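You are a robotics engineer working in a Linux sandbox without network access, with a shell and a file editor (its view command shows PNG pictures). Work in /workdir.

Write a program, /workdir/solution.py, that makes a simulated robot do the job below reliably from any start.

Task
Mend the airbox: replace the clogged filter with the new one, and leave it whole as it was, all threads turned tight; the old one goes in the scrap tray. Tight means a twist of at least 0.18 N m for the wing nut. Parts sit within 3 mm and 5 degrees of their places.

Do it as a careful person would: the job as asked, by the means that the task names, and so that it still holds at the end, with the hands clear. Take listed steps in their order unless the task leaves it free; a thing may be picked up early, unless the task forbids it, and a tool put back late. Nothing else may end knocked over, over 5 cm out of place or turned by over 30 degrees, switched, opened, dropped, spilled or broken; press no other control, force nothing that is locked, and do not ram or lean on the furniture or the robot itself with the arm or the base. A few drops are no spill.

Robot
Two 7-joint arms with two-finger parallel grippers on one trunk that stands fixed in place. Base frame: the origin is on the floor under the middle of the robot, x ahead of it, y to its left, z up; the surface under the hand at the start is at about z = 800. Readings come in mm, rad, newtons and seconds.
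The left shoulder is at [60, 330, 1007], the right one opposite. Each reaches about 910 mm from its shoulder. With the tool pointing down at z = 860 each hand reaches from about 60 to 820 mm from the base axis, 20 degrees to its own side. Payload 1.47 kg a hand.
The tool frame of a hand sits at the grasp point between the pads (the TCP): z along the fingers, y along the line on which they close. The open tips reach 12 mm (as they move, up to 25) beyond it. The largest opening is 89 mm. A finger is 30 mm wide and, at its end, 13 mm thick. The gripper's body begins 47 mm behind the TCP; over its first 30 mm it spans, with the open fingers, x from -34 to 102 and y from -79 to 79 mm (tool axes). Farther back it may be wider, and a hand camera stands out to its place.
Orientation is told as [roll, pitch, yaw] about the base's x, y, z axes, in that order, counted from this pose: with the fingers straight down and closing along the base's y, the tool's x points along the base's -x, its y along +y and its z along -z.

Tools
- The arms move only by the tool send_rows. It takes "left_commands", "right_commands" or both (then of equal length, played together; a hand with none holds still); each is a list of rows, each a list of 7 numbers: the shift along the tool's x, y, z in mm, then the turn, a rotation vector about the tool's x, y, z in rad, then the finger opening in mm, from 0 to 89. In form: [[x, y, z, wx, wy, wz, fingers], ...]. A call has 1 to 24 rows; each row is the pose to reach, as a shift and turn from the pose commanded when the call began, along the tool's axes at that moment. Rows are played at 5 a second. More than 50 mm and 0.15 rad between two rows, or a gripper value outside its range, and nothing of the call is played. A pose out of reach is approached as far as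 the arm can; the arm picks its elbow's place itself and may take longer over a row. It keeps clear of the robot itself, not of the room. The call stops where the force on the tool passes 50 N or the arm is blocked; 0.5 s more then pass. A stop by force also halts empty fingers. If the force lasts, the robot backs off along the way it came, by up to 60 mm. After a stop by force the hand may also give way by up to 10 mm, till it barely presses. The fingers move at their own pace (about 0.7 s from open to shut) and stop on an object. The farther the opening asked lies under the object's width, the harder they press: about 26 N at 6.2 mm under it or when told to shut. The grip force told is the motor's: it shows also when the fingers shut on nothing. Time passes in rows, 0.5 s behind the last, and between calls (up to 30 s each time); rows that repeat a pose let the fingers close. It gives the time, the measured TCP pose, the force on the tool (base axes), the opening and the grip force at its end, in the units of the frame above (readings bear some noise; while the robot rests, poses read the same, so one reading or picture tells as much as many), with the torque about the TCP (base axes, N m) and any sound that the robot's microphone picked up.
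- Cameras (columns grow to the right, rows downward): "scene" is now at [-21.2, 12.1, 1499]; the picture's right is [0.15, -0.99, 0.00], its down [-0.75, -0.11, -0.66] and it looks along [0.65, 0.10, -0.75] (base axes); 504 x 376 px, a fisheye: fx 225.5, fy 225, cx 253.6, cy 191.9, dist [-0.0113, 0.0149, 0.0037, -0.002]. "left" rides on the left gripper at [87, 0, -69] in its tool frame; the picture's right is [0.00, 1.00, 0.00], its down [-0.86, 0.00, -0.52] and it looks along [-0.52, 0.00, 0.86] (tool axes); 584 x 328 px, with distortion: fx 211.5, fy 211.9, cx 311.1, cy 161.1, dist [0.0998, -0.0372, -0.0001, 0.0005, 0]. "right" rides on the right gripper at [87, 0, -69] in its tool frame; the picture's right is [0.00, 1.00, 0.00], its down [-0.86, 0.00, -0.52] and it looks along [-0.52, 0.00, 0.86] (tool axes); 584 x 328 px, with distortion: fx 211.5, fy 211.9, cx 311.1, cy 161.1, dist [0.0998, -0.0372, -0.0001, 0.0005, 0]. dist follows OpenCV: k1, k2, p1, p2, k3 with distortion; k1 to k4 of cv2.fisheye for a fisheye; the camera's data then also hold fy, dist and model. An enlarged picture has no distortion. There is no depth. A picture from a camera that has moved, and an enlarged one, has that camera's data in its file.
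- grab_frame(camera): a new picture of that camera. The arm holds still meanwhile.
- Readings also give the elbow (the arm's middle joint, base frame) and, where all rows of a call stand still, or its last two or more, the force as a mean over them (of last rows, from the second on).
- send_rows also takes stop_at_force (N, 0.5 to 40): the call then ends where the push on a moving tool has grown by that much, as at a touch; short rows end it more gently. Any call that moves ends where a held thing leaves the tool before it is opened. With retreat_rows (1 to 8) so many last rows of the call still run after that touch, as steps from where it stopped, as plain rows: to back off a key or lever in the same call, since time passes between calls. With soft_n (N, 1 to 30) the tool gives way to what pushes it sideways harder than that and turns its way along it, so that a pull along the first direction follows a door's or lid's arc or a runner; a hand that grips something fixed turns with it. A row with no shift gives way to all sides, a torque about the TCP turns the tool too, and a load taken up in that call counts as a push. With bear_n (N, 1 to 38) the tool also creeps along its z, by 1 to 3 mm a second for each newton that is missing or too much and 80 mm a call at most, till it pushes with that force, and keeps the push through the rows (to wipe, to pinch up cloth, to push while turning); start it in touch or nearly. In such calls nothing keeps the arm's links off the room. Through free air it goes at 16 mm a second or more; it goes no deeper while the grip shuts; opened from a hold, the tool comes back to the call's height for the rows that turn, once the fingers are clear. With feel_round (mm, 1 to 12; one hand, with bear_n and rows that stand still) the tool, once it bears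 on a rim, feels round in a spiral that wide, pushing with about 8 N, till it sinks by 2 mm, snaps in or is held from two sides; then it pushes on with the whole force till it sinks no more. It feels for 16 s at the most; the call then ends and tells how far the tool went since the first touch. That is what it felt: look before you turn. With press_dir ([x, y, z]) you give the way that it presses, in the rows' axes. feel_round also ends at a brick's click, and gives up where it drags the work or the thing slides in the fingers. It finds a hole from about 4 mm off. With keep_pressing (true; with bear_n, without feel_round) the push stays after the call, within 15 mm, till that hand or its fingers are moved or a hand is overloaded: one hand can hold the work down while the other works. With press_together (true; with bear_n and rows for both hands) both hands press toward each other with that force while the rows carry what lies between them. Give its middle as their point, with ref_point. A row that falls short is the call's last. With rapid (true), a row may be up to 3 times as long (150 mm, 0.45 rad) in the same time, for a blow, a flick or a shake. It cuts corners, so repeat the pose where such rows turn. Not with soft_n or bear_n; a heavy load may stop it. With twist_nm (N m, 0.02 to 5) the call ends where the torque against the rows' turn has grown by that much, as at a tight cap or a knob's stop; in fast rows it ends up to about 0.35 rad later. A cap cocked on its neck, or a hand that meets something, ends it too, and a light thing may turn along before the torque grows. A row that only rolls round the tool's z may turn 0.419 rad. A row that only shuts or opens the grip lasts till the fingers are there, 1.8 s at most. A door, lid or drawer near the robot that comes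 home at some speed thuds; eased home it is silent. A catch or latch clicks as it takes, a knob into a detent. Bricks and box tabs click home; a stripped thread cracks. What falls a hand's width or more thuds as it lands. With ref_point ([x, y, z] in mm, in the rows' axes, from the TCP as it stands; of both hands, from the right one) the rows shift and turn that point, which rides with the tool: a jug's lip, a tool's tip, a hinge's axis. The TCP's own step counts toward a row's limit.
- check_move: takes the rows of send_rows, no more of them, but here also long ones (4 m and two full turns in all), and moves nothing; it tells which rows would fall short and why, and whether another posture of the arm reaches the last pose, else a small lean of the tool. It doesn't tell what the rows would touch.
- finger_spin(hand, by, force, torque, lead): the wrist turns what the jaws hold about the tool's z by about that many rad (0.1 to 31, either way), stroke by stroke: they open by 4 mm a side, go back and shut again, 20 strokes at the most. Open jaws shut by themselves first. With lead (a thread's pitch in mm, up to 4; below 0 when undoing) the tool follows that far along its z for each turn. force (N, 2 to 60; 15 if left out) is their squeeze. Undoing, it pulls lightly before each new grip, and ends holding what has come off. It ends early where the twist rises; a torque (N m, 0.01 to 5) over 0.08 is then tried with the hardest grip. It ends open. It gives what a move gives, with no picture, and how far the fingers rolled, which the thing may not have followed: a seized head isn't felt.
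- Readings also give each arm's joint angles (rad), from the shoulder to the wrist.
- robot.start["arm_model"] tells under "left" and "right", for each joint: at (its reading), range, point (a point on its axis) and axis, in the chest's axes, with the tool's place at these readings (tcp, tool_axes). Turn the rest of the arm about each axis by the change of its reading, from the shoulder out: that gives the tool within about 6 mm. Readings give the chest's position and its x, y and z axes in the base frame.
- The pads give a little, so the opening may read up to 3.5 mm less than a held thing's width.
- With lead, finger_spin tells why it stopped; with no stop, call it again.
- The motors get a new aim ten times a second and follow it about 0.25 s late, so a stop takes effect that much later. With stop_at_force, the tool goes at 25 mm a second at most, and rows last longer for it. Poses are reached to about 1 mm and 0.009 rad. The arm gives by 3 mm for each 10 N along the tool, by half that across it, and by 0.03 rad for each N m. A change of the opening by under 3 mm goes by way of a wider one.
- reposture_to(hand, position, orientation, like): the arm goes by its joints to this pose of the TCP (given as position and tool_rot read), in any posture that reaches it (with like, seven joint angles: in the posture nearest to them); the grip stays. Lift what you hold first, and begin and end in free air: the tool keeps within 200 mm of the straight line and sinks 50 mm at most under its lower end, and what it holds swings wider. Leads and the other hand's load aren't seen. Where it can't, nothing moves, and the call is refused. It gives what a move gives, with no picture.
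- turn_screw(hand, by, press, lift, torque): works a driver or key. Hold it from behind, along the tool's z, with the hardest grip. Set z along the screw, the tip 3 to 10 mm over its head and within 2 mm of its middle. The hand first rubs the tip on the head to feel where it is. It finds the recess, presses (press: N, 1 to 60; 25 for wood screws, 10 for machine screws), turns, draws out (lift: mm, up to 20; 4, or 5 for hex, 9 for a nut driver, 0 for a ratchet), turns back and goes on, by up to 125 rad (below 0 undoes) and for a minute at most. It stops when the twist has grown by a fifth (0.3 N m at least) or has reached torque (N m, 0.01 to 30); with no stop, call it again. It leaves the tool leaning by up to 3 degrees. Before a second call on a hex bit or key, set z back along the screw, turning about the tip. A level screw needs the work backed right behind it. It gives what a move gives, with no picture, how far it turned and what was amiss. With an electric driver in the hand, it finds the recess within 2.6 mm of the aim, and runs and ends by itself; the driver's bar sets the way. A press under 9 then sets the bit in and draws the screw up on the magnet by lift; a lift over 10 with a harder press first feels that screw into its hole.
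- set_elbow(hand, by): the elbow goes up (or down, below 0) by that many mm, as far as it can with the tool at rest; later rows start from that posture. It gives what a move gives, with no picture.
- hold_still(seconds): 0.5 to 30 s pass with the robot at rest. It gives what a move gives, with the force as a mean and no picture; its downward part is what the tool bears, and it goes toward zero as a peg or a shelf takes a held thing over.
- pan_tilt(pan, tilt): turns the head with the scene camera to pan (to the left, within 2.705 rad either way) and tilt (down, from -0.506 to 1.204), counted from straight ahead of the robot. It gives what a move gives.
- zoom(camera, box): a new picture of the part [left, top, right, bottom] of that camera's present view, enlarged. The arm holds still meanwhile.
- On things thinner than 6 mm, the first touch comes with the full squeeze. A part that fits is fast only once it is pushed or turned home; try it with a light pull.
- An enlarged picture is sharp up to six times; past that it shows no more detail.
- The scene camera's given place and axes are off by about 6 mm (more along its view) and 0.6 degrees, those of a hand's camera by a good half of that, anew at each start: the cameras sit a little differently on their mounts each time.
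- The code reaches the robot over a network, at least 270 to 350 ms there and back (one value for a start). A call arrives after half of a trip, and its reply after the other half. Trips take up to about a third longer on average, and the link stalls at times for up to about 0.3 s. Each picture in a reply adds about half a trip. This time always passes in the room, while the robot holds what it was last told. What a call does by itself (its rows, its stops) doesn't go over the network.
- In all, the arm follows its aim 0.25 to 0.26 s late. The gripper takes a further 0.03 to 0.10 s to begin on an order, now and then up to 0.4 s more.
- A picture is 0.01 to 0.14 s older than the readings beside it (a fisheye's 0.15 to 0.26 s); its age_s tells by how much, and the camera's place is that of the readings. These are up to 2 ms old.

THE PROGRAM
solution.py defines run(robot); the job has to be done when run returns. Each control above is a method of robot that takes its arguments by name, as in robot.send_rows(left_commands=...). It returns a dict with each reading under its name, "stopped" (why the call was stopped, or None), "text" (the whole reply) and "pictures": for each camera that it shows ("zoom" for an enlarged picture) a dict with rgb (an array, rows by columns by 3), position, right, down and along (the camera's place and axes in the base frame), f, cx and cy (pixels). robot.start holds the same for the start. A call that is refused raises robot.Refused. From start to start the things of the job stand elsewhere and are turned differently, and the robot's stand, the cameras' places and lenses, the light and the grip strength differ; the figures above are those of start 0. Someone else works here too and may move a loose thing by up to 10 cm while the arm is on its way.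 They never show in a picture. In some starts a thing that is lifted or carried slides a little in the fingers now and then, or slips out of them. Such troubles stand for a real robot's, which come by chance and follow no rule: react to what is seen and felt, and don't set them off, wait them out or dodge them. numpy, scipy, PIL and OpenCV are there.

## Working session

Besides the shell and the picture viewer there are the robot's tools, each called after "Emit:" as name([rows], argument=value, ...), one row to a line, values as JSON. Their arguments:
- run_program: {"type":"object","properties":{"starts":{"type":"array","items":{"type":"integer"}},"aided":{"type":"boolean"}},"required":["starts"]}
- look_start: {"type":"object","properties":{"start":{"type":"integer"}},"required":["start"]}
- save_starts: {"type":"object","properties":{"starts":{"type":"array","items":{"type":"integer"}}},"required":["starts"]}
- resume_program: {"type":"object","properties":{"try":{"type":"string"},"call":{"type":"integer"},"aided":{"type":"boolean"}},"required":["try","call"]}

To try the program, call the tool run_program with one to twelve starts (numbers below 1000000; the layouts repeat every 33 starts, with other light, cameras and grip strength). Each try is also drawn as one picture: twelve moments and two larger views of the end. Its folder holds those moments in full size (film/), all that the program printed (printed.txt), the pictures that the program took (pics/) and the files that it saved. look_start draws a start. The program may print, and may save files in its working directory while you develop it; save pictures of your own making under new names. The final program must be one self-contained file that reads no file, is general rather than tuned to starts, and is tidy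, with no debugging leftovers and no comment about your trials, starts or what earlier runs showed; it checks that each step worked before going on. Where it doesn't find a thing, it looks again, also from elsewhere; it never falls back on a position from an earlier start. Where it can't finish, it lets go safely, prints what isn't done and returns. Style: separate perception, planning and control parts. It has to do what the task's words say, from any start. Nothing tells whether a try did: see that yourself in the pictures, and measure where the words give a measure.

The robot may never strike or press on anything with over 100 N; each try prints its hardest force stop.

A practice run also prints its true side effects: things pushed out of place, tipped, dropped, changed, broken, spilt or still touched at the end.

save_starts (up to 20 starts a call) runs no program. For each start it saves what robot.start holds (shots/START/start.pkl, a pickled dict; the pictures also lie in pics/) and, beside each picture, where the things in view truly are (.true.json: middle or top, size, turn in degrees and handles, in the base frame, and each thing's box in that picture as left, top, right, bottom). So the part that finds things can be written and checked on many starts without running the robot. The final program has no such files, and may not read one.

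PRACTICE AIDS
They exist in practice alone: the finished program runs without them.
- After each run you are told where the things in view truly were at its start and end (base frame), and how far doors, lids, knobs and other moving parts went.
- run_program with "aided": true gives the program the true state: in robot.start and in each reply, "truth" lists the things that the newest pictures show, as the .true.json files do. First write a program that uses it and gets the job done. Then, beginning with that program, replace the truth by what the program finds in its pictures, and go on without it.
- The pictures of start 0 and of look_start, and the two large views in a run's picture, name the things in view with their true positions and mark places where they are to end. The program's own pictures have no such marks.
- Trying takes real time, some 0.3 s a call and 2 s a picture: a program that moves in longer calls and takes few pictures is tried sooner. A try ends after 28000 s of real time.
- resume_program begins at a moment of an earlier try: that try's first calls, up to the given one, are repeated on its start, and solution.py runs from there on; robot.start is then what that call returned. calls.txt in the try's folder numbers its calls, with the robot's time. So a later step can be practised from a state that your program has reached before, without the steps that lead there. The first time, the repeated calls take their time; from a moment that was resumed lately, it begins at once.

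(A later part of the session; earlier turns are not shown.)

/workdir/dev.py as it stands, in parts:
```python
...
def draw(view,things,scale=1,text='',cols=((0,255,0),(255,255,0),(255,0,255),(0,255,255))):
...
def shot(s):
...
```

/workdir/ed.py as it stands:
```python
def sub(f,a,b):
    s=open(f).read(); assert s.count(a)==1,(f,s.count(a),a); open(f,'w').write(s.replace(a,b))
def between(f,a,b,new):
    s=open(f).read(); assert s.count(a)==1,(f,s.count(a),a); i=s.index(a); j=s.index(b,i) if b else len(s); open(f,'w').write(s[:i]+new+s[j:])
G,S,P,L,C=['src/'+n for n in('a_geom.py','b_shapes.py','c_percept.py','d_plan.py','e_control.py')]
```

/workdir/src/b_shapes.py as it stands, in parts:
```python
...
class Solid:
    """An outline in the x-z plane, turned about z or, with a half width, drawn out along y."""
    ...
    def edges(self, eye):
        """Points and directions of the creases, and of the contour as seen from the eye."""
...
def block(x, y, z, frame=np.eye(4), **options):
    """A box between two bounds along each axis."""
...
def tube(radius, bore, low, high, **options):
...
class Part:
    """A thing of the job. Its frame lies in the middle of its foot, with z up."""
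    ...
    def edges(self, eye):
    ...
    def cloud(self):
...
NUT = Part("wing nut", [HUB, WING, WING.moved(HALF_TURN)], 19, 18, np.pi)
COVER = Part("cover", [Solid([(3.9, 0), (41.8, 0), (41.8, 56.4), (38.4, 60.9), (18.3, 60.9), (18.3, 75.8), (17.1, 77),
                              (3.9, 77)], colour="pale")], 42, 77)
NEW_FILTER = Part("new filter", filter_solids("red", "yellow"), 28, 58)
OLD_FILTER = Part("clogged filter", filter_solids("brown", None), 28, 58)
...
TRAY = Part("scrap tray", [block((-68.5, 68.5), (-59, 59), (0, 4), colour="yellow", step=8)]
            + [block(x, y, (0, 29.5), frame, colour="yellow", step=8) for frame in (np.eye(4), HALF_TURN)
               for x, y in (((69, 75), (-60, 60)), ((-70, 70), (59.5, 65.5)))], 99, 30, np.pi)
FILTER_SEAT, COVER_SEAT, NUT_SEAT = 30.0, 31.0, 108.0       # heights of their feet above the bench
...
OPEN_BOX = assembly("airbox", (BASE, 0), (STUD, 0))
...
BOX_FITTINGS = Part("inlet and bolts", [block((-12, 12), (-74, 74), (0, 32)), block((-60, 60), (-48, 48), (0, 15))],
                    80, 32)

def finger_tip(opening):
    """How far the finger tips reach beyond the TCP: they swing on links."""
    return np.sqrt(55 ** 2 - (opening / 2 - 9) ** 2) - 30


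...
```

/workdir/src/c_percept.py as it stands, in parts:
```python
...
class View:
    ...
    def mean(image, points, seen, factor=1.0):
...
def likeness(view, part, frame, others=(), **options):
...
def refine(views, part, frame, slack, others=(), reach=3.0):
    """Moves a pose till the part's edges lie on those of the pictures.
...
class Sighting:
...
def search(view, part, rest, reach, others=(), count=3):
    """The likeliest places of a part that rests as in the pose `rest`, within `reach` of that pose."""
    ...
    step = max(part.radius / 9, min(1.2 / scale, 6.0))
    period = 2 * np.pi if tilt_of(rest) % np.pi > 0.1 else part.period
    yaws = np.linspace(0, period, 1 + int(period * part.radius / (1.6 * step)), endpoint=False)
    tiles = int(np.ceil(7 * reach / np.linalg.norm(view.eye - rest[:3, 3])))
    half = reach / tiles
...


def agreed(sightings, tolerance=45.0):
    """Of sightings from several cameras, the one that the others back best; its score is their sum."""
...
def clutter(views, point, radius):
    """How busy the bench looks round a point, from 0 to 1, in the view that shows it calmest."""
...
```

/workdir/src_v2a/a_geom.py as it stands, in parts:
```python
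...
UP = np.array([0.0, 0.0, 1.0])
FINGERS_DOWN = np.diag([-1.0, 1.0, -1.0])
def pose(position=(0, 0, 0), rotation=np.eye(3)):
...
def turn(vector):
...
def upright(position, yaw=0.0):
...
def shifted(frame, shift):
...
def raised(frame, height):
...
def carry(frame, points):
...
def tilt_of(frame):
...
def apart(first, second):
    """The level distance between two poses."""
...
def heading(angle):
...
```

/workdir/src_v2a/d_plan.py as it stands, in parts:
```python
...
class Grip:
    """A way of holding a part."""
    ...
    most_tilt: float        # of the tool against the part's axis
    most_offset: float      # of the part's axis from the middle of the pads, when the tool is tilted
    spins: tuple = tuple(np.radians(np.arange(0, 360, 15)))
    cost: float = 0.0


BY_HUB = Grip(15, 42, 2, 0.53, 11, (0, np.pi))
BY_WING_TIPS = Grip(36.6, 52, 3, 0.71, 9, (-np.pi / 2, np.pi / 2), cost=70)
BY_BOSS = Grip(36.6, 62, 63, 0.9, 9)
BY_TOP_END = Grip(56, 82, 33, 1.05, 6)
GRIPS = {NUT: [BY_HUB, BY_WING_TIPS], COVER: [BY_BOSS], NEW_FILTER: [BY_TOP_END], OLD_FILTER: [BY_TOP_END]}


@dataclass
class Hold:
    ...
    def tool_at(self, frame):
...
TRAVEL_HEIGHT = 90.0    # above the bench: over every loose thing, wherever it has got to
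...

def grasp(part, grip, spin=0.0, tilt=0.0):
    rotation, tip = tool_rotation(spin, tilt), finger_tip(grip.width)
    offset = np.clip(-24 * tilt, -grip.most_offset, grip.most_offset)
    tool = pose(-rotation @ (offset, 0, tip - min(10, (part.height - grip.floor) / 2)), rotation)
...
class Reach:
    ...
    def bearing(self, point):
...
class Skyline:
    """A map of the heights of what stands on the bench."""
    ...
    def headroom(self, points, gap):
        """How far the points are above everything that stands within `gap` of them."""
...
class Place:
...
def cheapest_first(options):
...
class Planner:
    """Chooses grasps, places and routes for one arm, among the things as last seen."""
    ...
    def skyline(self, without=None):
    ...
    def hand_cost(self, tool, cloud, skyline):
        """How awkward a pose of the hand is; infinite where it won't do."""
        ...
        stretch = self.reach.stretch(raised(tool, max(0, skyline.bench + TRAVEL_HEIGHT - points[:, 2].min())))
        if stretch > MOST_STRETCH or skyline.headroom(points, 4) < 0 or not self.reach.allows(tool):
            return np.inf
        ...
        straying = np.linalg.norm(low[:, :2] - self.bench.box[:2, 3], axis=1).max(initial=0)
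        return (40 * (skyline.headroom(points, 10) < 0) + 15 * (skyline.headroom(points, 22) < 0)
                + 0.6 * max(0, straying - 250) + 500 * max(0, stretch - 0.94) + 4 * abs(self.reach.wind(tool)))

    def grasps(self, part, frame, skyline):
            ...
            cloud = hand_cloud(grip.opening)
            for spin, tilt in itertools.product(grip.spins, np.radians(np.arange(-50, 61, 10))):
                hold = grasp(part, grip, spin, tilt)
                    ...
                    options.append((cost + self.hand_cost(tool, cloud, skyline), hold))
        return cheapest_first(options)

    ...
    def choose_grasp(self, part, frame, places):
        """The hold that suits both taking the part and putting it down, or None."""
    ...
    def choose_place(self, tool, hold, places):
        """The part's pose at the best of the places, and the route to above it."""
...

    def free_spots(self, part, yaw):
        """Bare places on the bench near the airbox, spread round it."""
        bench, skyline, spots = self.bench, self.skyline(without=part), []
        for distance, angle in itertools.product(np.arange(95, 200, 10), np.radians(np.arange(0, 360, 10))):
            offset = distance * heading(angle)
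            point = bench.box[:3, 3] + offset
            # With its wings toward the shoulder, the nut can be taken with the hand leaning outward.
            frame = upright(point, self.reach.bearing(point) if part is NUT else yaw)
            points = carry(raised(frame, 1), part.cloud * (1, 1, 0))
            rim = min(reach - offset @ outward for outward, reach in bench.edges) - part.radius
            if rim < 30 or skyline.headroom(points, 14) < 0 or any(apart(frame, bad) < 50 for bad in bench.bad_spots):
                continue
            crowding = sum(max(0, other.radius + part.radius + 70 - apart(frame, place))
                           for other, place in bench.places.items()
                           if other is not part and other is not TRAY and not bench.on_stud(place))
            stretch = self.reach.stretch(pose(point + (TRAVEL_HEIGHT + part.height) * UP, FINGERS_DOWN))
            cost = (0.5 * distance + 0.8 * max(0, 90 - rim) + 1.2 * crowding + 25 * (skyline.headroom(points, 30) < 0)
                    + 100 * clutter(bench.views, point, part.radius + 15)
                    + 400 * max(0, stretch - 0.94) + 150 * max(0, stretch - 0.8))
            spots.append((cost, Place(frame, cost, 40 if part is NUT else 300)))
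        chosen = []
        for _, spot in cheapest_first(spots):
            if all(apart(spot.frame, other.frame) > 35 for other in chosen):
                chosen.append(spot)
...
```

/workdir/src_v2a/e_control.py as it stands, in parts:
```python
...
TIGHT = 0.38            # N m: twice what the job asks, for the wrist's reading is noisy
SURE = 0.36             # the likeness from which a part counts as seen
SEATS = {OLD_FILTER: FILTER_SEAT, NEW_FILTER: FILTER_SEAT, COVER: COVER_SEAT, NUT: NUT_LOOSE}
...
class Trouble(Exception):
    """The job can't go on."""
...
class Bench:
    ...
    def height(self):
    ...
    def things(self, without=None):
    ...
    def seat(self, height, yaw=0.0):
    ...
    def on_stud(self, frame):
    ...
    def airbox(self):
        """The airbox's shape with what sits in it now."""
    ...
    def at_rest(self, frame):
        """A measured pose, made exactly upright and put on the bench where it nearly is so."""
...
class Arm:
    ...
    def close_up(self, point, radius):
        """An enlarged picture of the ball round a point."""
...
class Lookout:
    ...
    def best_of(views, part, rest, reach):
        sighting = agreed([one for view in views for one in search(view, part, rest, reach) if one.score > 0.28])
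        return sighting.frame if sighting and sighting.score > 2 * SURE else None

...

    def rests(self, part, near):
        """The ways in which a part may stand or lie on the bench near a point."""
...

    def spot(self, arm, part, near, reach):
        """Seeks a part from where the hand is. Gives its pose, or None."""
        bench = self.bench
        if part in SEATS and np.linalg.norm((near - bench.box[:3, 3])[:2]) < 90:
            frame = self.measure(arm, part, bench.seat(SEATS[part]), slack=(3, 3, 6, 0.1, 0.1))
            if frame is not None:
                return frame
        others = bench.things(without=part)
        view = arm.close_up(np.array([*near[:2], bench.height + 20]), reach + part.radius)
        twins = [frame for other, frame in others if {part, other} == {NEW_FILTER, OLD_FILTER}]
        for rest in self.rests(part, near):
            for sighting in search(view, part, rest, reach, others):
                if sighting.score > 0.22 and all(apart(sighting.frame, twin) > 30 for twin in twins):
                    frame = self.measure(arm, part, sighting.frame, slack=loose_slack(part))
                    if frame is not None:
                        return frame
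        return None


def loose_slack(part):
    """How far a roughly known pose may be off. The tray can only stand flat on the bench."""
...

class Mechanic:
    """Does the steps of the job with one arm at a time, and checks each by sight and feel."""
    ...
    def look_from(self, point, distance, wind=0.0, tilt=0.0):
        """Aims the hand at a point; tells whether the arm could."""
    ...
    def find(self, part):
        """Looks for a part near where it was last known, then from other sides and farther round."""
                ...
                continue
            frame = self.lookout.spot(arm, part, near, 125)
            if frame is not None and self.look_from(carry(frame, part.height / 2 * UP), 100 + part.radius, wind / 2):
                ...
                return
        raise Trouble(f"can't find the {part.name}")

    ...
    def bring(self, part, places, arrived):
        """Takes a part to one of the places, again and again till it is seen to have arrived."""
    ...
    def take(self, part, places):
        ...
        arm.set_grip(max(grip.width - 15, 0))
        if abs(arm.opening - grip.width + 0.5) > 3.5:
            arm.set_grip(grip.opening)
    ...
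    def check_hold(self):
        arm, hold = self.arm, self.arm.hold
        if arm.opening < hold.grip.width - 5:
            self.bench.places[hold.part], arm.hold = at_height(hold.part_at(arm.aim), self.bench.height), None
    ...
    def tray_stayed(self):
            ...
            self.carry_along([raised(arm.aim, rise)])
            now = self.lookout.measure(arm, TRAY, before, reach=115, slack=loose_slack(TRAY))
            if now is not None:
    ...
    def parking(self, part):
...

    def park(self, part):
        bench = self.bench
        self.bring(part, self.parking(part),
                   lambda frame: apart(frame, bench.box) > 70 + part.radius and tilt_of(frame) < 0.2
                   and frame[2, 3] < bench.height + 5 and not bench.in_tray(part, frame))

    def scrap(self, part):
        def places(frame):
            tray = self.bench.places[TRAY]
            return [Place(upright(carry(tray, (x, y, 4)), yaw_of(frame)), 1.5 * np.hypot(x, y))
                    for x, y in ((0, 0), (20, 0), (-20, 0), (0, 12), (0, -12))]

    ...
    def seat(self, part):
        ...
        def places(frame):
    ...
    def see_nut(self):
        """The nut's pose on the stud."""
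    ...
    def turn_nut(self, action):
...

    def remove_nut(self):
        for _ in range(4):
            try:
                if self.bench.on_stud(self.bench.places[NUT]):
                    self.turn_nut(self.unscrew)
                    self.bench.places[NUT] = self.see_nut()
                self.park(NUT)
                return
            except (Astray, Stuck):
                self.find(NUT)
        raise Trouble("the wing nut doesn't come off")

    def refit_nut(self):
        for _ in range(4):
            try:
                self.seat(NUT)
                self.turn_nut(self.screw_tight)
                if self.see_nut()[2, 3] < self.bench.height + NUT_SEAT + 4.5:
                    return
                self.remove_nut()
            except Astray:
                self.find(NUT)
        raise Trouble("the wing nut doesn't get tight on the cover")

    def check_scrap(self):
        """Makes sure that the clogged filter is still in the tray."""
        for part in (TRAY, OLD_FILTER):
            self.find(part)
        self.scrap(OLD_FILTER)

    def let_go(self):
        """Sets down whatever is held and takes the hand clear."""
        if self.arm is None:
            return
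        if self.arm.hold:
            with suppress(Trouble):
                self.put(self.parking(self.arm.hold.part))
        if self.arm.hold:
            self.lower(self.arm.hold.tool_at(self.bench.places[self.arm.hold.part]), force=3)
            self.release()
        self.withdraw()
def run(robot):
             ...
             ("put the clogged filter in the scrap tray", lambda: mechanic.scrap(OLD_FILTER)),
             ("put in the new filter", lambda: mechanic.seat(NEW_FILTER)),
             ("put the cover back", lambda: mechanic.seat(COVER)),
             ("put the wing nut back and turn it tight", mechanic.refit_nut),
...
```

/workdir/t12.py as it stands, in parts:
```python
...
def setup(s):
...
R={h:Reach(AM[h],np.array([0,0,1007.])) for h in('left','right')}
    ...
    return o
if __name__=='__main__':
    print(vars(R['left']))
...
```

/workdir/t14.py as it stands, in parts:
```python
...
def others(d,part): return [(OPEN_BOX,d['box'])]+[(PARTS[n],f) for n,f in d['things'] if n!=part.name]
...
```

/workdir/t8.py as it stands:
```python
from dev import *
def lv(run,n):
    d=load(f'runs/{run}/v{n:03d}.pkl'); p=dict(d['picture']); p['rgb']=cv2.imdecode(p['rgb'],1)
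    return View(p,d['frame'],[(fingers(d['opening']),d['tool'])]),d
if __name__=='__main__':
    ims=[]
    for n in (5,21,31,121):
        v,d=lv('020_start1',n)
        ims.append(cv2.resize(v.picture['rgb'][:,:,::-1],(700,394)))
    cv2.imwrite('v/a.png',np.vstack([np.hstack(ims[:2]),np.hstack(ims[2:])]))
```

```bash
cd /workdir; python3 - <<'E'
from ed import *
between(S,'COVER = Part(','NEW_FILTER = Part','''COVER = Part("cover", [Solid([(38.8, 0), (41.8, 0), (41.8, 56.4), (38.4, 60.9), (18.3, 60.9), (18.3, 75.8), (17.1, 77),
                              (3.9, 77), (3.9, 57.2), (38.8, 57.2)], colour="pale")], 42, 77)
''')
sub(S,'def finger_tip(opening):','''# The ways in which a fallen part may lie on a level face: (tilt, turn about its own axis).
TUMBLES = {NUT: [(np.pi / 2, np.pi / 2 + roll) for roll in (-0.3, 0, 0.3)] + [(2.16, np.pi / 2), (np.pi, 0)],
           COVER: [(np.pi / 2, 0), (2.48, 0), (np.pi, 0)], NEW_FILTER: [(np.pi / 2, 0)], OLD_FILTER: [(np.pi / 2, 0)],
           TRAY: []}


def resting(part, point, tilt=0.0, roll=0.0):
    """The pose of a tilted part with its foot over a point and its lowest point at that height."""
    rotation = turn((0, tilt, 0)) @ turn(roll * UP)
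    return pose(point - (part.cloud @ rotation[2]).min() * UP, rotation)


def finger_tip(opening):''')
sub(P,'def agreed(','''def search_fallen(view, part, near, reach, box, others):
    """The likeliest poses of a part that may lie in any way, on the bench or caught on the airbox."""
    rests = [(resting(part, near, *way), reach) for way in TUMBLES[part]]
    if part is NUT:
        ways = itertools.product([(0, 0), *TUMBLES[NUT]], [(8, 70), (COVER_SEAT + 61, 36), (NUT_SEAT, 16)])
    else:
        ways = itertools.product([(tilt, 0) for tilt in (0, 0.25, 0.55, 0.85, 1.15, 1.5)], [(4, 90), (30, 60), (58, 40)])
    if part is not TRAY and np.linalg.norm(near - box[:3, 3]) < reach + 60:
        rests += [(resting(part, carry(box, height * UP), *way), width) for way, (height, width) in ways]
    found = [sighting for rest, width in rests for sighting in search(view, part, rest, width, others, count=1)]
    best = sorted(found, key=lambda sighting: -sighting.score)[:8]
    for sighting in best:
        for _ in range(2):
            sighting.frame = refine([view], part, sighting.frame, free_slack(part), others, reach=part.radius / 8)
        sighting.score = likeness(view, part, sighting.frame, others)[0]
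    return sorted(best, key=lambda sighting: -sighting.score)


def free_slack(part):
    """How far a roughly known pose may be off. The tray can only stand flat on the bench."""
    return (9, 9, 0.5, 0, 0, 0.2) if part is TRAY else (9, 9, 9, 0.2, 0.2, 0.2)


def agreed(''')
sub(P,'int(period * part.radius / (1.6 * step))','int(period * swing / (1.6 * step))')
sub(P,'    yaws = np.linspace(0, period','    swing = part.radius if part.period else part.height * np.sin(tilt_of(rest)) * 0.6\n    yaws = np.linspace(0, period')
sub(P,'period = 2 * np.pi if tilt_of(rest) % np.pi > 0.1 else part.period','period = 2 * np.pi if np.sin(tilt_of(rest)) > 0.1 else part.period')
E
cat > t15.py <<'E'
from t14 import *
ims=[]
for run,n,p,near in(('024_start4',136,COVER,None),('024_start4',144,COVER,None),('024_start4',150,COVER,None),('024_start5',117,NUT,None)):
    v,d=lv(run,n); o=others(d,p); near=dict(d['things'])[p.name][:3,3].copy(); near[2]=800
    t=time.process_time(); r=search_fallen(v,p,near,125,d['box'],o)
    print(n,'%.0fs'%(time.process_time()-t),[(ps(s.frame).round().tolist(),carry(s.frame,p.height/2*UP).round().tolist(),float(round(s.score,2))) for s in r[:5]])
    ims.append(draw(v,[(p,r[0].frame)]))
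cv2.imwrite('v/a.png',np.vstack([np.hstack([cv2.resize(i,(584,328)) for i in ims[k:k+2]]) for k in(0,2)]))
E
export OMP_NUM_THREADS=1 OPENBLAS_NUM_THREADS=1; python3 t15.py
```

```text
136 20s [([516.0, 353.0, 854.0, -1.0, 37.0], [539.0, 353.0, 885.0], 0.67), ([531.0, 332.0, 878.0, -180.0, 177.0], [529.0, 333.0, 839.0], 0.48), ([553.0, 382.0, 870.0, -115.0, 65.0], [540.0, 350.0, 887.0], 0.46), ([505.0, 517.0, 846.0, -6.0, 92.0], [467.0, 522.0, 845.0], 0.45), ([516.0, 342.0, 839.0, 10.0, 34.0], [538.0, 344.0, 871.0], 0.45)]
144 20s [([514.0, 353.0, 854.0, -0.0, 37.0], [537.0, 353.0, 885.0], 0.67), ([554.0, 379.0, 867.0, -120.0, 65.0], [536.0, 349.0, 883.0], 0.41), ([546.0, 371.0, 846.0, -136.0, 69.0], [522.0, 345.0, 859.0], 0.4), ([544.0, 383.0, 875.0, -95.0, 89.0], [533.0, 346.0, 875.0], 0.39), ([487.0, 389.0, 898.0, -21.0, 69.0], [520.0, 376.0, 912.0], 0.37)]
150 20s [([514.0, 351.0, 854.0, 2.0, 37.0], [537.0, 351.0, 885.0], 0.75), ([555.0, 307.0, 842.0, -0.0, 67.0], [590.0, 307.0, 857.0], 0.54), ([546.0, 343.0, 843.0, 30.0, 93.0], [513.0, 324.0, 841.0], 0.54), ([567.0, 345.0, 867.0, -18.0, 140.0], [543.0, 354.0, 837.0], 0.5), ([523.0, 319.0, 895.0, -2.0, 82.0], [561.0, 317.0, 900.0], 0.47)]
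117 30s [([453.0, 302.0, 812.0, -35.0, 127.0], [448.0, 296.0, 807.0], 0.55), ([452.0, 299.0, 816.0, -64.0, 174.0], [451.0, 299.0, 807.0], 0.42), ([454.0, 298.0, 806.0, -68.0, 88.0], [446.0, 295.0, 807.0], 0.38), ([417.0, 348.0, 808.0, 1.0, 90.0], [417.0, 339.0, 808.0], 0.32), ([353.0, 354.0, 920.0, -136.0, 126.0], [347.0, 359.0, 915.0], 0.29)]
```

View /workdir/v/a.png

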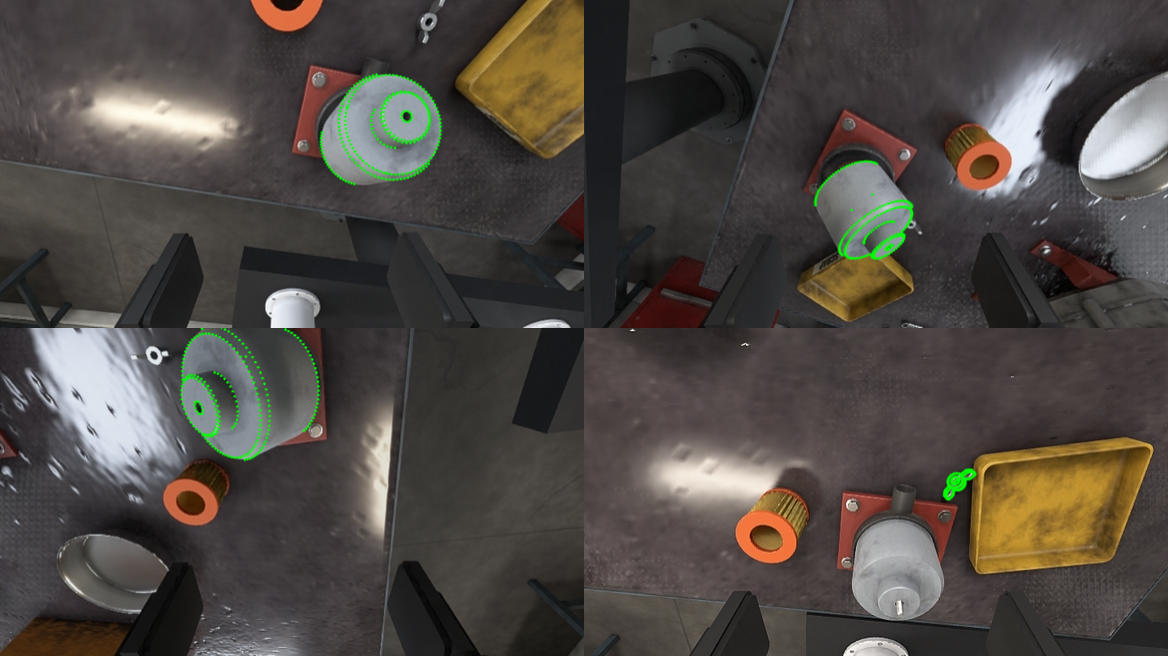

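```bash
cd /workdir; python3 - <<'E'
from ed import *
sub(P,'def free_slack(part):','''def pin_down(views, part, guess, others):
    """The pose that suits close views best: the guess, or the part lying at that spot in another way."""
    middle = carry(guess, part.height / 2 * UP)
    floor = np.array([*middle[:2], carry(guess, part.cloud)[:, 2].min()])
    ways = [(0, 0)] + TUMBLES[part] * (part is NUT)
    starts = [guess] + [sighting.frame for way, view in itertools.product(ways, views)
                        for sighting in search(view, part, resting(part, floor, *way), 14, others, count=1)]
    frames = [refine(views, part, start, free_slack(part), others) for start in starts]
    return max((Sighting(frame, np.mean([likeness(view, part, frame, others) for view in views]))
                for frame in frames), key=lambda sighting: sighting.score)


def free_slack(part):''')
between(C,'    def rests(self, part, near):','class Mechanic:','''    def spot(self, arm, part, near, reach):
        """Seeks a part round a point of the bench, from where the hand is. Gives its likeliest poses."""
        bench, others = self.bench, self.bench.things(without=part)
        view = arm.close_up(near + 30 * UP, reach + part.radius)
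        found = search(view, part, upright(near), reach, others)
        if part in SEATS:
            found += search(view, part, bench.seat(SEATS[part]), 8, others, count=1)
        twins = [frame for other, frame in others if {part, other} == {NEW_FILTER, OLD_FILTER}]

        def likeliest(sightings, least):
            return [one.frame for one in sorted(sightings, key=lambda one: -one.score)
                    if one.score > least and all(apart(one.frame, twin) > 30 for twin in twins)][:2]

        clear = likeliest(found, 0.55)
        yield from clear[:1]
        yield from likeliest(found + search_fallen(view, part, near, reach, bench.box, others), 0.33)


''')
between(C,'            frame = self.lookout.spot(arm, part, near, 125)','        raise Trouble(f"can\'t find the {part.name}")','''            for guess in self.lookout.spot(arm, part, near, 125):
                middle = carry(guess, part.height / 2 * UP)
                views = [arm.close_up(middle, np.hypot(part.radius, part.height / 2) + 15) for side in (-0.6, 0.6)
                         if self.look_from(middle, 100 + part.radius, wind + side)]
                sighting = views and pin_down(views, part, guess, bench.things(without=part))
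                if sighting and sighting.score > SURE:
                    bench.places[part] = bench.at_rest(sighting.frame)
                    return
''')
sub(C,'SURE = 0.36 ','SURE = 0.4  ')
sub(C,'sighting.score > 2 * SURE','sighting.score > 0.7')
sub(C,'slack=loose_slack(TRAY)','slack=free_slack(TRAY)[:5]')

between(L,'    most_offset: float','GRIPS = ','''    most_offset: float      # of the part's axis from the middle of the pads
    spins: tuple = tuple(np.radians(np.arange(0, 360, 15)))
    shifts: tuple = (0.0,)  # by which the fingers may stand aside, along the pads
    cost: float = 0.0


BY_HUB = Grip(15, 42, 2, 0.53, 11, (0, np.pi))
BY_HUB_CLOSELY = Grip(15, 24, 2, 0.53, 11, (0, np.pi), (0, -9, 9), cost=30)
BY_WINGS = Grip(3, 12, 10, 0.71, 22, (0, np.pi), (0, -11, 11, -22, 22), cost=120)
BY_WING_TIPS = Grip(36.6, 47, 3, 0.88, 10, (-np.pi / 2, np.pi / 2), (0, -10, 10), cost=90)
BY_BOSS = Grip(36.6, 62, 63, 0.9, 9)
BY_TOP_END = Grip(56, 82, 33, 1.05, 6)
''')
sub(L,'NUT: [BY_HUB, BY_WING_TIPS], COVER: [BY_BOSS], NEW','NUT: [BY_HUB, BY_HUB_CLOSELY, BY_WINGS, BY_WING_TIPS], COVER: [BY_BOSS],\n         NEW')
sub(L,'def grasp(part, grip, spin=0.0, tilt=0.0):','def grasp(part, grip, spin=0.0, tilt=0.0, shift=0.0):')
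sub(L,'np.clip(-24 * tilt,','np.clip(shift - 24 * tilt,')
between(L,'            for spin, tilt in itertools.product(grip.spins','        return cheapest_first(options)','''            for spin, tilt, shift in itertools.product(grip.spins, np.radians(np.arange(-60, 61, 10)), grip.shifts):
                if abs(tilt) > grip.most_tilt or shift * tilt > 0:
                    continue
                hold = grasp(part, grip, spin, tilt, shift)
                tool = hold.tool_at(frame)
                if abs(tool[2, 1]) < 0.36 and tool[2, 2] < -0.4:
                    cost = 50 * abs(tilt) / grip.most_tilt + 10 * (tilt < 0) + abs(shift) + 100 * abs(tool[2, 1])
                    options.append((grip.cost + cost + self.hand_cost(tool, cloud, skyline), hold))
''')
sub(L,'skyline.headroom(points, 4) < 0 or','skyline.headroom(points, 2) < 0 or')
sub(L,'return (40 * (skyline.headroom(points, 10) < 0) + 15 * (skyline.headroom(points, 22) < 0)\n                + 0.6','return (sum(cost for gap, cost in ((4, 80), (10, 40), (22, 15)) if skyline.headroom(points, gap) < 0)\n                + 0.6')
sub(C,'abs(arm.opening - grip.width + 0.5) > 3.5','abs(arm.opening - grip.width + 0.3) > min(3.5, grip.width / 2)')
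sub(C,'arm.opening < hold.grip.width - 5','arm.opening < max(hold.grip.width - 5, 1.2)')
E
cat > t16.py <<'E'
from t12 import *
import collections
def g(s):
    rng=np.random.default_rng(s); b=setup(s); out=[]
    h=min(R,key=lambda h:max(np.array([np.linalg.norm((x[:3,3]-R[h].shoulder)[:2]) for x in(b.box,b.places[NEW_FILTER],b.places[TRAY])])/(660,830,790)))
    P=Planner(R[h],b); sky=P.skyline(without=NUT); spots=P.free_spots(NUT,0)
    way=WAYS[int(sys.argv[1])]
    while len(out)<12:
        r=rng.uniform(45,150); pt=b.box[:3,3]+r*heading(rng.uniform(0,7))
        if (pt-b.box[:3,3])@b.edges[0][0]>110: continue
        for fl in(0,4,8):
            fr=pose(pt+fl*UP)@upright((0,0,0),rng.uniform(0,7))@resting(NUT,np.zeros(3),*way)
            if sky.headroom(carry(fr,NUT.cloud)+0.6*UP,0)>=0: break
        else: continue
        b.places[NUT]=fr; hold=P.choose_grasp(NUT,fr,spots)
        out.append((int(r//25*25),'none' if hold is None else GRIPS[NUT].index(hold.grip)))
    return out
WAYS=[(0,0)]+TUMBLES[NUT]
if __name__=='__main__':
    c=collections.Counter(x for o in Pool(2).imap(g,range(0,33,2)) for x in o)
    for r in(25,50,75,100,125): print(r,{k:c[r,k] for k in(0,1,2,3,'none')})
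E
export OMP_NUM_THREADS=1 OPENBLAS_NUM_THREADS=1; time python3 t16.py 0; python3 t16.py 1;python3 t16.py 4
```

```text
25 {0: 0, 1: 0, 2: 0, 3: 0, 'none': 0}
50 {0: 0, 1: 0, 2: 0, 3: 1, 'none': 4}
75 {0: 2, 1: 7, 2: 18, 3: 14, 'none': 28}
100 {0: 26, 1: 9, 2: 9, 3: 19, 'none': 10}
125 {0: 40, 1: 4, 2: 2, 3: 6, 'none': 5}
25 {0: 0, 1: 0, 2: 0, 3: 0, 'none': 0}
50 {0: 0, 1: 0, 2: 0, 3: 0, 'none': 10}
75 {0: 0, 1: 0, 2: 0, 3: 0, 'none': 74}
100 {0: 0, 1: 0, 2: 0, 3: 0, 'none': 69}
125 {0: 0, 1: 0, 2: 0, 3: 0, 'none': 51}
25 {0: 0, 1: 0, 2: 0, 3: 0, 'none': 0}
50 {0: 0, 1: 0, 2: 0, 3: 0, 'none': 7}
75 {0: 0, 1: 0, 2: 0, 3: 0, 'none': 72}
100 {0: 0, 1: 0, 2: 0, 3: 0, 'none': 70}
125 {0: 0, 1: 0, 2: 0, 3: 0, 'none': 55}
real	0m15.068s
user	0m28.211s
sys	0m0.335s
```

```bash
cd /workdir; cat > t17.py <<'E'
from t12 import *
def g(s):
    b=setup(s); h=min(R,key=lambda h:max(np.array([np.linalg.norm((x[:3,3]-R[h].shoulder)[:2]) for x in(b.box,b.places[NEW_FILTER],b.places[TRAY])])/(660,830,790)))
    Ps=[Planner(R[h],b),Planner(R['left' if h=='right' else 'right'],b)]; sky=Ps[0].skyline(without=NUT); spots=[P.free_spots(NUT,0) for P in Ps]
    im=np.full((560,560,3),255,np.uint8); c=b.box[:2,3]
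    px=lambda p:(int(280-(p[1]-c[1])*1.8),int(280-(p[0]-c[0])*1.8))
    for part,f in b.things(NUT)+[(BOX_FITTINGS,b.box)]:
        for p in carry(f,part.cloud): cv2.circle(im,px(p),1,(200,200,200),-1)
    for x,y in itertools.product(np.arange(-135,136,18),repeat=2):
        pt=b.box[:3,3]+(x,y,0)
        if np.hypot(x,y)>140 or (pt-b.box[:3,3])@b.edges[0][0]>110: continue
        for yaw in np.radians([0,45,90,135]):
            for fl in(0,4,8):
                fr=upright(pt+fl*UP,yaw)
                if sky.headroom(carry(fr,NUT.cloud)+0.6*UP,0)>=0: break
            else: continue
            col=(0,0,255)
            for P,sp,cl in zip(Ps,spots,((0,170,0),(255,100,0))):
                if P.choose_grasp(NUT,fr,sp): col=cl; break
            cv2.line(im,px(pt-7*heading(yaw)),px(pt+7*heading(yaw)),col,2)
    cv2.putText(im,f'{s} {h}',(5,15),0,0.6,(0,0,0))
    return im
if __name__=='__main__': cv2.imwrite('v/a.png',np.hstack(Pool(2).map(g,[0,5,16])))
E
export OMP_NUM_THREADS=1 OPENBLAS_NUM_THREADS=1; time python3 t17.py
```

```text
real	1m28.479s
user	2m11.672s
sys	0m0.176s
```

View /workdir/v/a.png

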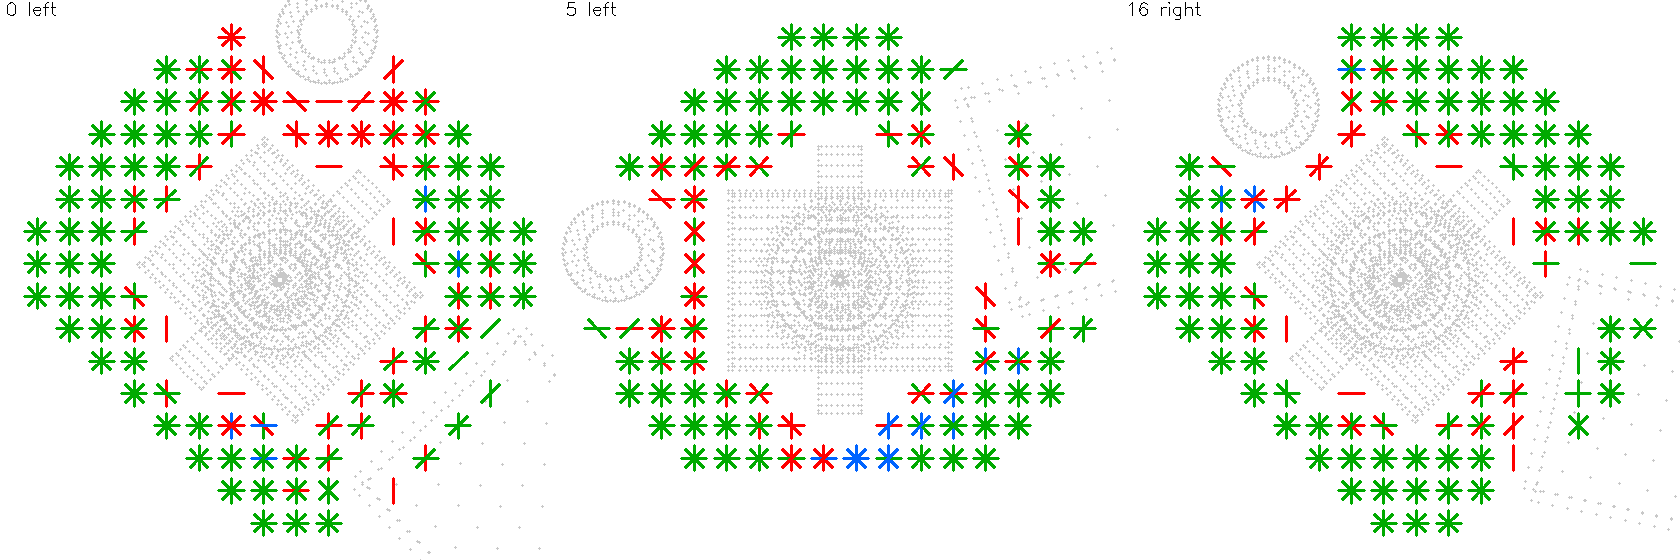

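```bash
cd /workdir; python3 - <<'E'
from ed import *
between(S,'BOX_FITTINGS = ','# The ways in','''BOX_FITTINGS = Part("inlet and bolts", [block((-11, 11), (-74, 74), (0, 32))]
                    + [tube(8, 0, 8, 15, frame=pose((x, y, 0))) for x in (-50, 50) for y in (-38, 38)], 80, 32)


''')
E
cat > t15.py <<'E'
from t14 import *
ims=[]
for run,n in(('024_start28',150),('024_start28',155),('024_start5',121),('024_start4',143)):
    v,d=lv(run,n); ims.append(draw(v,[(BOX_FITTINGS,d['box']),(OPEN_BOX,d['box'])]))
cv2.imwrite('v/b.png',np.vstack([np.hstack([cv2.resize(i,(584,328)) for i in ims[k:k+2]]) for k in(0,2)]))
E
export OMP_NUM_THREADS=1 OPENBLAS_NUM_THREADS=1; python3 t15.py; sed -i 's/^    b=setup(s); h=/    b=setup(s); del b.places[COVER],b.places[OLD_FILTER]; del b.places[NEW_FILTER if 0 else NUT]; h=/; s/; sky=Ps\[0\]/; del b.places[NEW_FILTER]; sky=Ps[0]/; s/arange(-135,136,18)/arange(-108,109,18)/' t17.py; python3 t17.py; python3 -c "
import cv2,numpy as np
a=cv2.imread('v/a.png');b=cv2.imread('v/b.png');cv2.imwrite('v/a.png',np.vstack([cv2.resize(a[40:520],(1168,334)),b]))"
```

```text
(no output)
```

View /workdir/v/a.png

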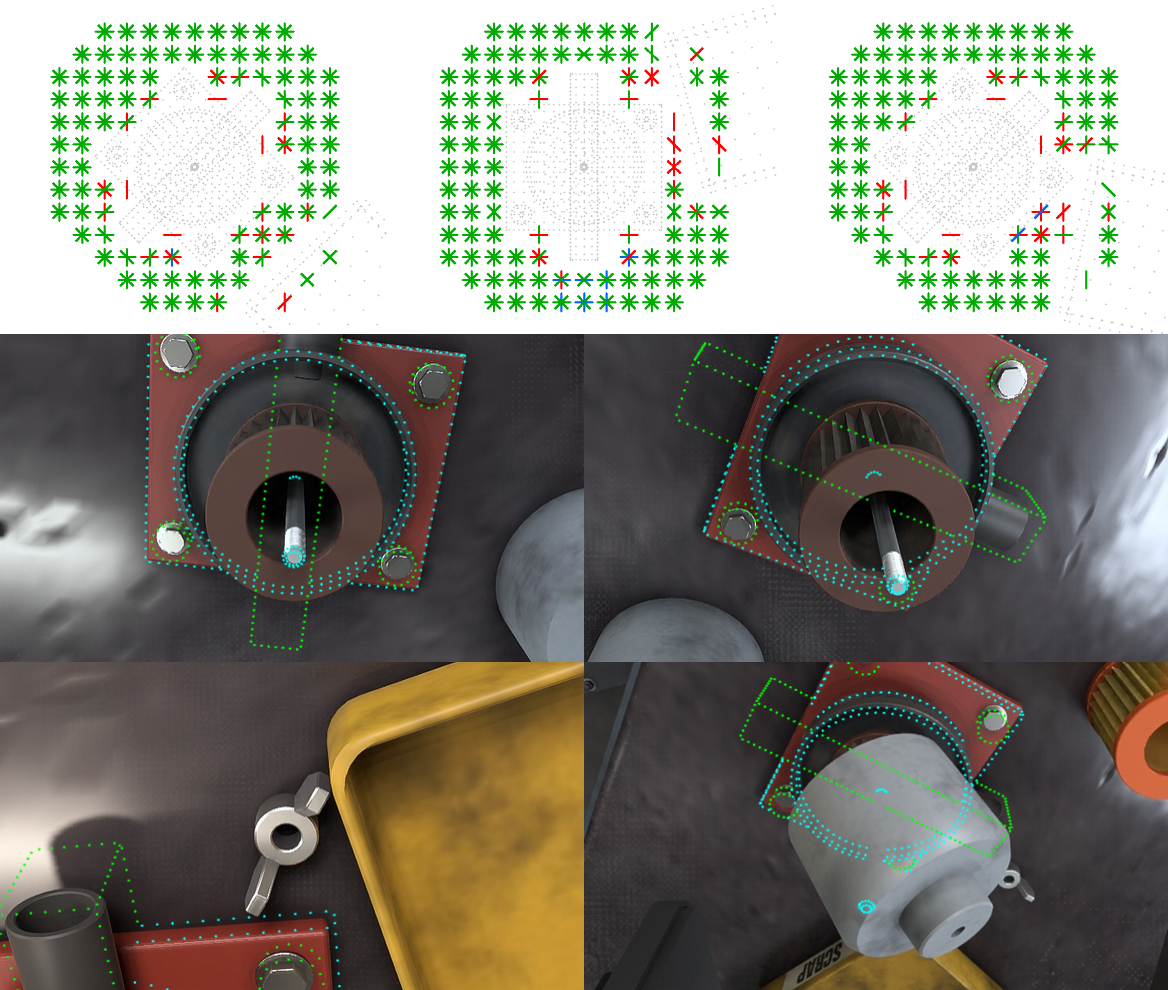

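```bash
cd /workdir; python3 - <<'E'
from ed import *
sub(S,'block((-11, 11), (-74, 74), (0, 32))','block((-10, 10), (-72, 72), (0, 32))')
between(L,'    def free_spots(','        chosen = []','''    def free_spots(self, part, yaw):
        """Bare places on the bench near the airbox and far from the bench's edge, spread round it."""
        bench, skyline, spots = self.bench, self.skyline(without=part), []
        neighbours = [(other, place) for other, place in bench.places.items()
                      if other not in (part, TRAY) and not bench.on_stud(place)]
        if part is NUT and bench.on_stud(bench.places[COVER]):
            neighbours += [(COVER, spot.frame) for spot in self.free_spots(COVER, 0.0)[:1]]
        for distance, angle in itertools.product(np.arange(95, 200, 10), np.radians(np.arange(0, 360, 10))):
            offset = distance * heading(angle)
            point = bench.box[:3, 3] + offset
            # With its wings toward the shoulder, the nut can be taken with the hand leaning outward.
            frame = upright(point, self.reach.bearing(point) if part is NUT else yaw)
            points = carry(raised(frame, 1), part.cloud * (1, 1, 0))
            rim = min(reach - offset @ outward for outward, reach in bench.edges) - part.radius
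            if rim < 30 or skyline.headroom(points, 14) < 0 or any(apart(frame, bad) < 50 for bad in bench.bad_spots):
                continue
            crowding = sum(max(0, other.radius + part.radius + 55 - apart(frame, place)) for other, place in neighbours)
            stretch = self.reach.stretch(pose(point + (TRAVEL_HEIGHT + part.height) * UP, FINGERS_DOWN))
            cost = (0.4 * distance + 0.04 * part.radius * max(0, 60 + 2.5 * part.radius - rim) + 1.2 * crowding
                    + 25 * (skyline.headroom(points, 30) < 0) + 100 * clutter(bench.views, point, part.radius + 15)
                    + 400 * max(0, stretch - 0.94) + 100 * max(0, stretch - 0.8))
            spots.append((cost, Place(frame, cost, 40 if part is NUT else 300)))
''')
E
cat > t17.py <<'E'
from t12 import *
def g(s):
    b=setup(s); h=min(R,key=lambda h:max(np.array([np.linalg.norm((x[:3,3]-R[h].shoulder)[:2]) for x in(b.box,b.places[NEW_FILTER],b.places[TRAY])])/(660,830,790)))
    P=Planner(R[h],b); im=np.full((250,250,3),255,np.uint8); c=b.box[:2,3]; txt=f'{s}{h[0]}'
    px=lambda p:(int(125-(p[1]-c[1])*.45),int(125-(p[0]-c[0])*.45))
    for p in(NUT,COVER):
        fr=b.places[p]; sp=P.free_spots(p,0); hold=P.choose_grasp(p,fr,sp); goal,_=P.choose_place(hold.tool_at(fr),hold,sp); b.places[p]=goal
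        txt+=' e%d t%d'%(136-(goal[:3,3]-b.box[:3,3])@b.edges[0][0],180-np.degrees(tilt_of(hold.tool)))
    for part,f in b.things()+[(BOX_FITTINGS,b.box)]:
        for p in carry(f,part.cloud[::3]): cv2.circle(im,px(p),0,{COVER:(255,0,0),NUT:(0,0,255),NEW_FILTER:(0,140,255)}.get(part,(170,170,170)),-1)
    o=b.edges[0][0]; e=b.box[:3,3]+136*o; t=np.cross(o,UP); cv2.line(im,px(e+400*t),px(e-400*t),(0,0,0))
    d,V,th=shot(s)
    cv2.putText(im,txt,(3,12),0,0.42,(0,100,0)); im[:,-1]=im[-1]=0
    return im
if __name__=='__main__':
    I=Pool(2).map(g,[0,1,3,4,5,6,7,9,10,12,15,16,19,22,23,24,25,26,28,30,31])
    cv2.imwrite('v/a.png',np.vstack([np.hstack(I[i:i+7]) for i in(0,7,14)]))
E
export OMP_NUM_THREADS=1 OPENBLAS_NUM_THREADS=1; time python3 t17.py
```

```text
real	0m16.200s
user	0m27.194s
sys	0m0.434s
```

View /workdir/v/a.png

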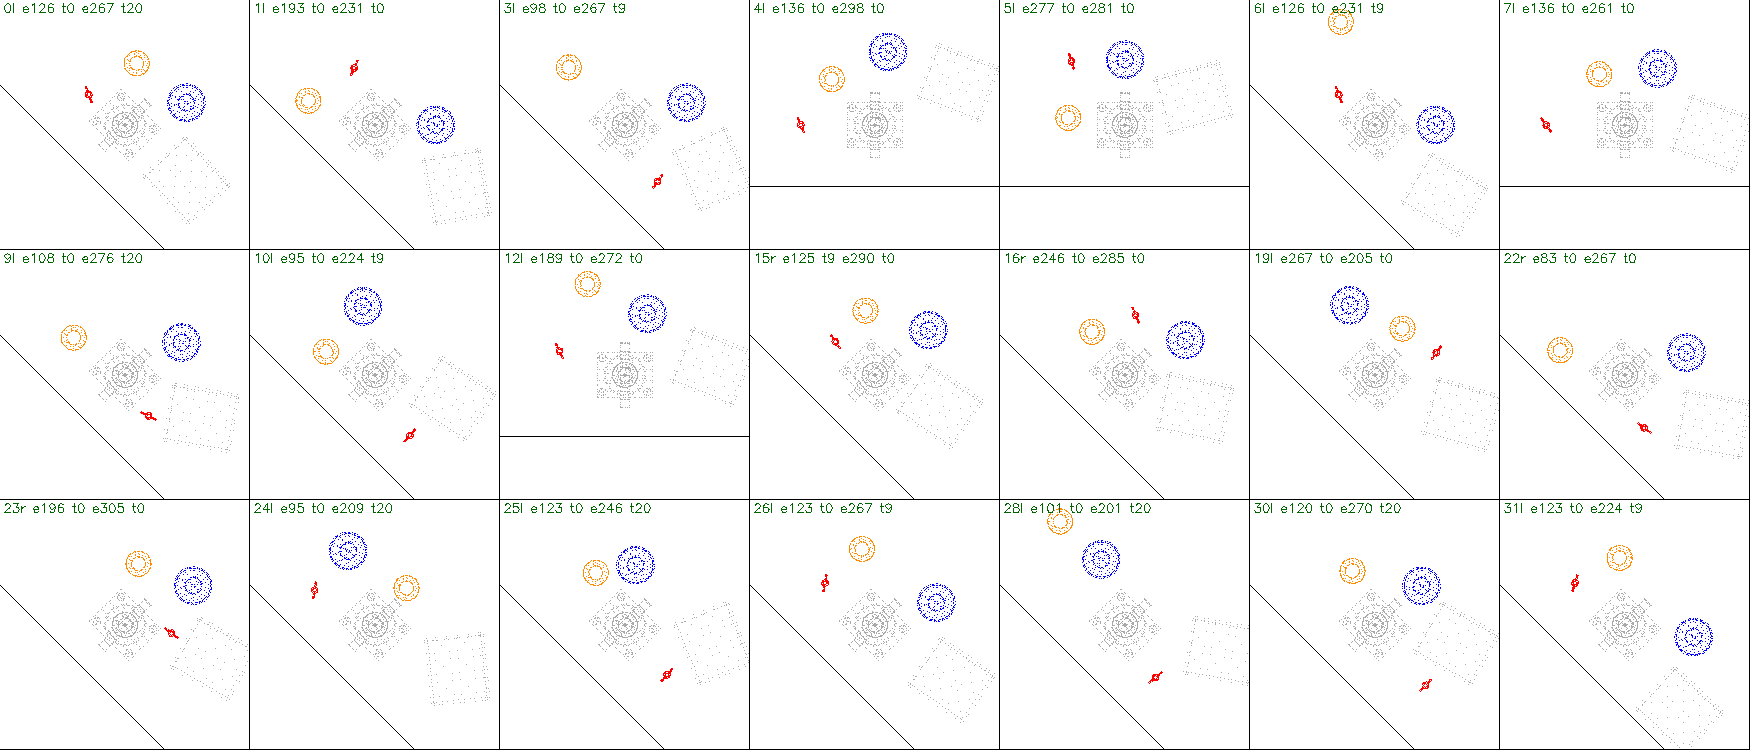

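```bash
cd /workdir; python3 - <<'E'
from ed import *
between(L,'            crowding = sum(','            spots.append(','''            way = [shifted(frame, -share * offset) for share in (0, 0.2, 0.4)]
            crowding = sum(max(0, other.radius + part.radius + 55 - min(apart(on, place) for on in way))
                           for other, place in neighbours)
            stretch = self.reach.stretch(pose(point + (TRAVEL_HEIGHT + part.height) * UP, FINGERS_DOWN))
            cost = (0.35 * distance + 0.03 * part.radius * max(0, 75 + 1.7 * part.radius - rim) + 1.5 * crowding
                    + sum(18 for gap in (22, 32, 44) if skyline.headroom(points, gap) < 0)
                    + 100 * clutter(bench.views, point, part.radius + 15)
                    + 400 * max(0, stretch - 0.94) + 100 * max(0, stretch - 0.8))
''')
between(C,'    def remove_nut(self):','    def check_scrap','''    def remove_nut(self):
        bench = self.bench
        for _ in range(4):
            try:
                if bench.on_stud(bench.places[NUT]):
                    self.turn_nut(self.unscrew)
                    bench.places[NUT] = self.see_nut()
                self.park(NUT)
                return
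            except (Astray, Stuck):
                self.find(NUT)
            except OutOfReach:
                if not bench.on_stud(bench.places[NUT]):
                    return
        raise Trouble("the wing nut doesn't come off")

    def free_nut(self):
        """Moves the nut out of a cramped spot. The emptier the airbox, the more room there is for that."""
        with suppress(OutOfReach):
            self.park(NUT)

    def refit(self, part):
        self.free_nut()
        self.seat(part)

    def refit_nut(self):
        for _ in range(5):
            try:
                self.seat(NUT)
                self.turn_nut(self.screw_tight)
                if self.see_nut()[2, 3] < self.bench.height + NUT_SEAT + 4.5:
                    return
                self.remove_nut()
            except Astray:
                self.find(NUT)
            except OutOfReach:
                self.park(COVER)
                self.refit(COVER)
        raise Trouble("the wing nut doesn't get tight on the cover")

''')
sub(C,'lambda: mechanic.seat(NEW_FILTER)','lambda: mechanic.refit(NEW_FILTER)')
sub(C,'lambda: mechanic.seat(COVER)','lambda: mechanic.refit(COVER)')
between(C,'    def park(self, part):','    def scrap(','''    def park(self, part):
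        bench = self.bench

        def arrived(frame):
            surroundings = Skyline(bench.box[:3, 3], [(BOX_FITTINGS, bench.box), *bench.things(without=part)])
            return (surroundings.headroom(carry(raised(frame, 6), part.cloud), 8) > 0 and tilt_of(frame) < 0.2
                    and frame[2, 3] < bench.height + 3)

        self.bring(part, self.parking(part), arrived)

''')
E
grep -n "def skyline" -A4 src/d_plan.py
```

```text
172:    def skyline(self, without=None):
173-        things = self.bench.things(without) + [(BOX_FITTINGS, self.bench.box)]
174-        return Skyline(self.bench.box[:3, 3], things)
175-
176-    def route(self, start, end, cloud, skyline):
```

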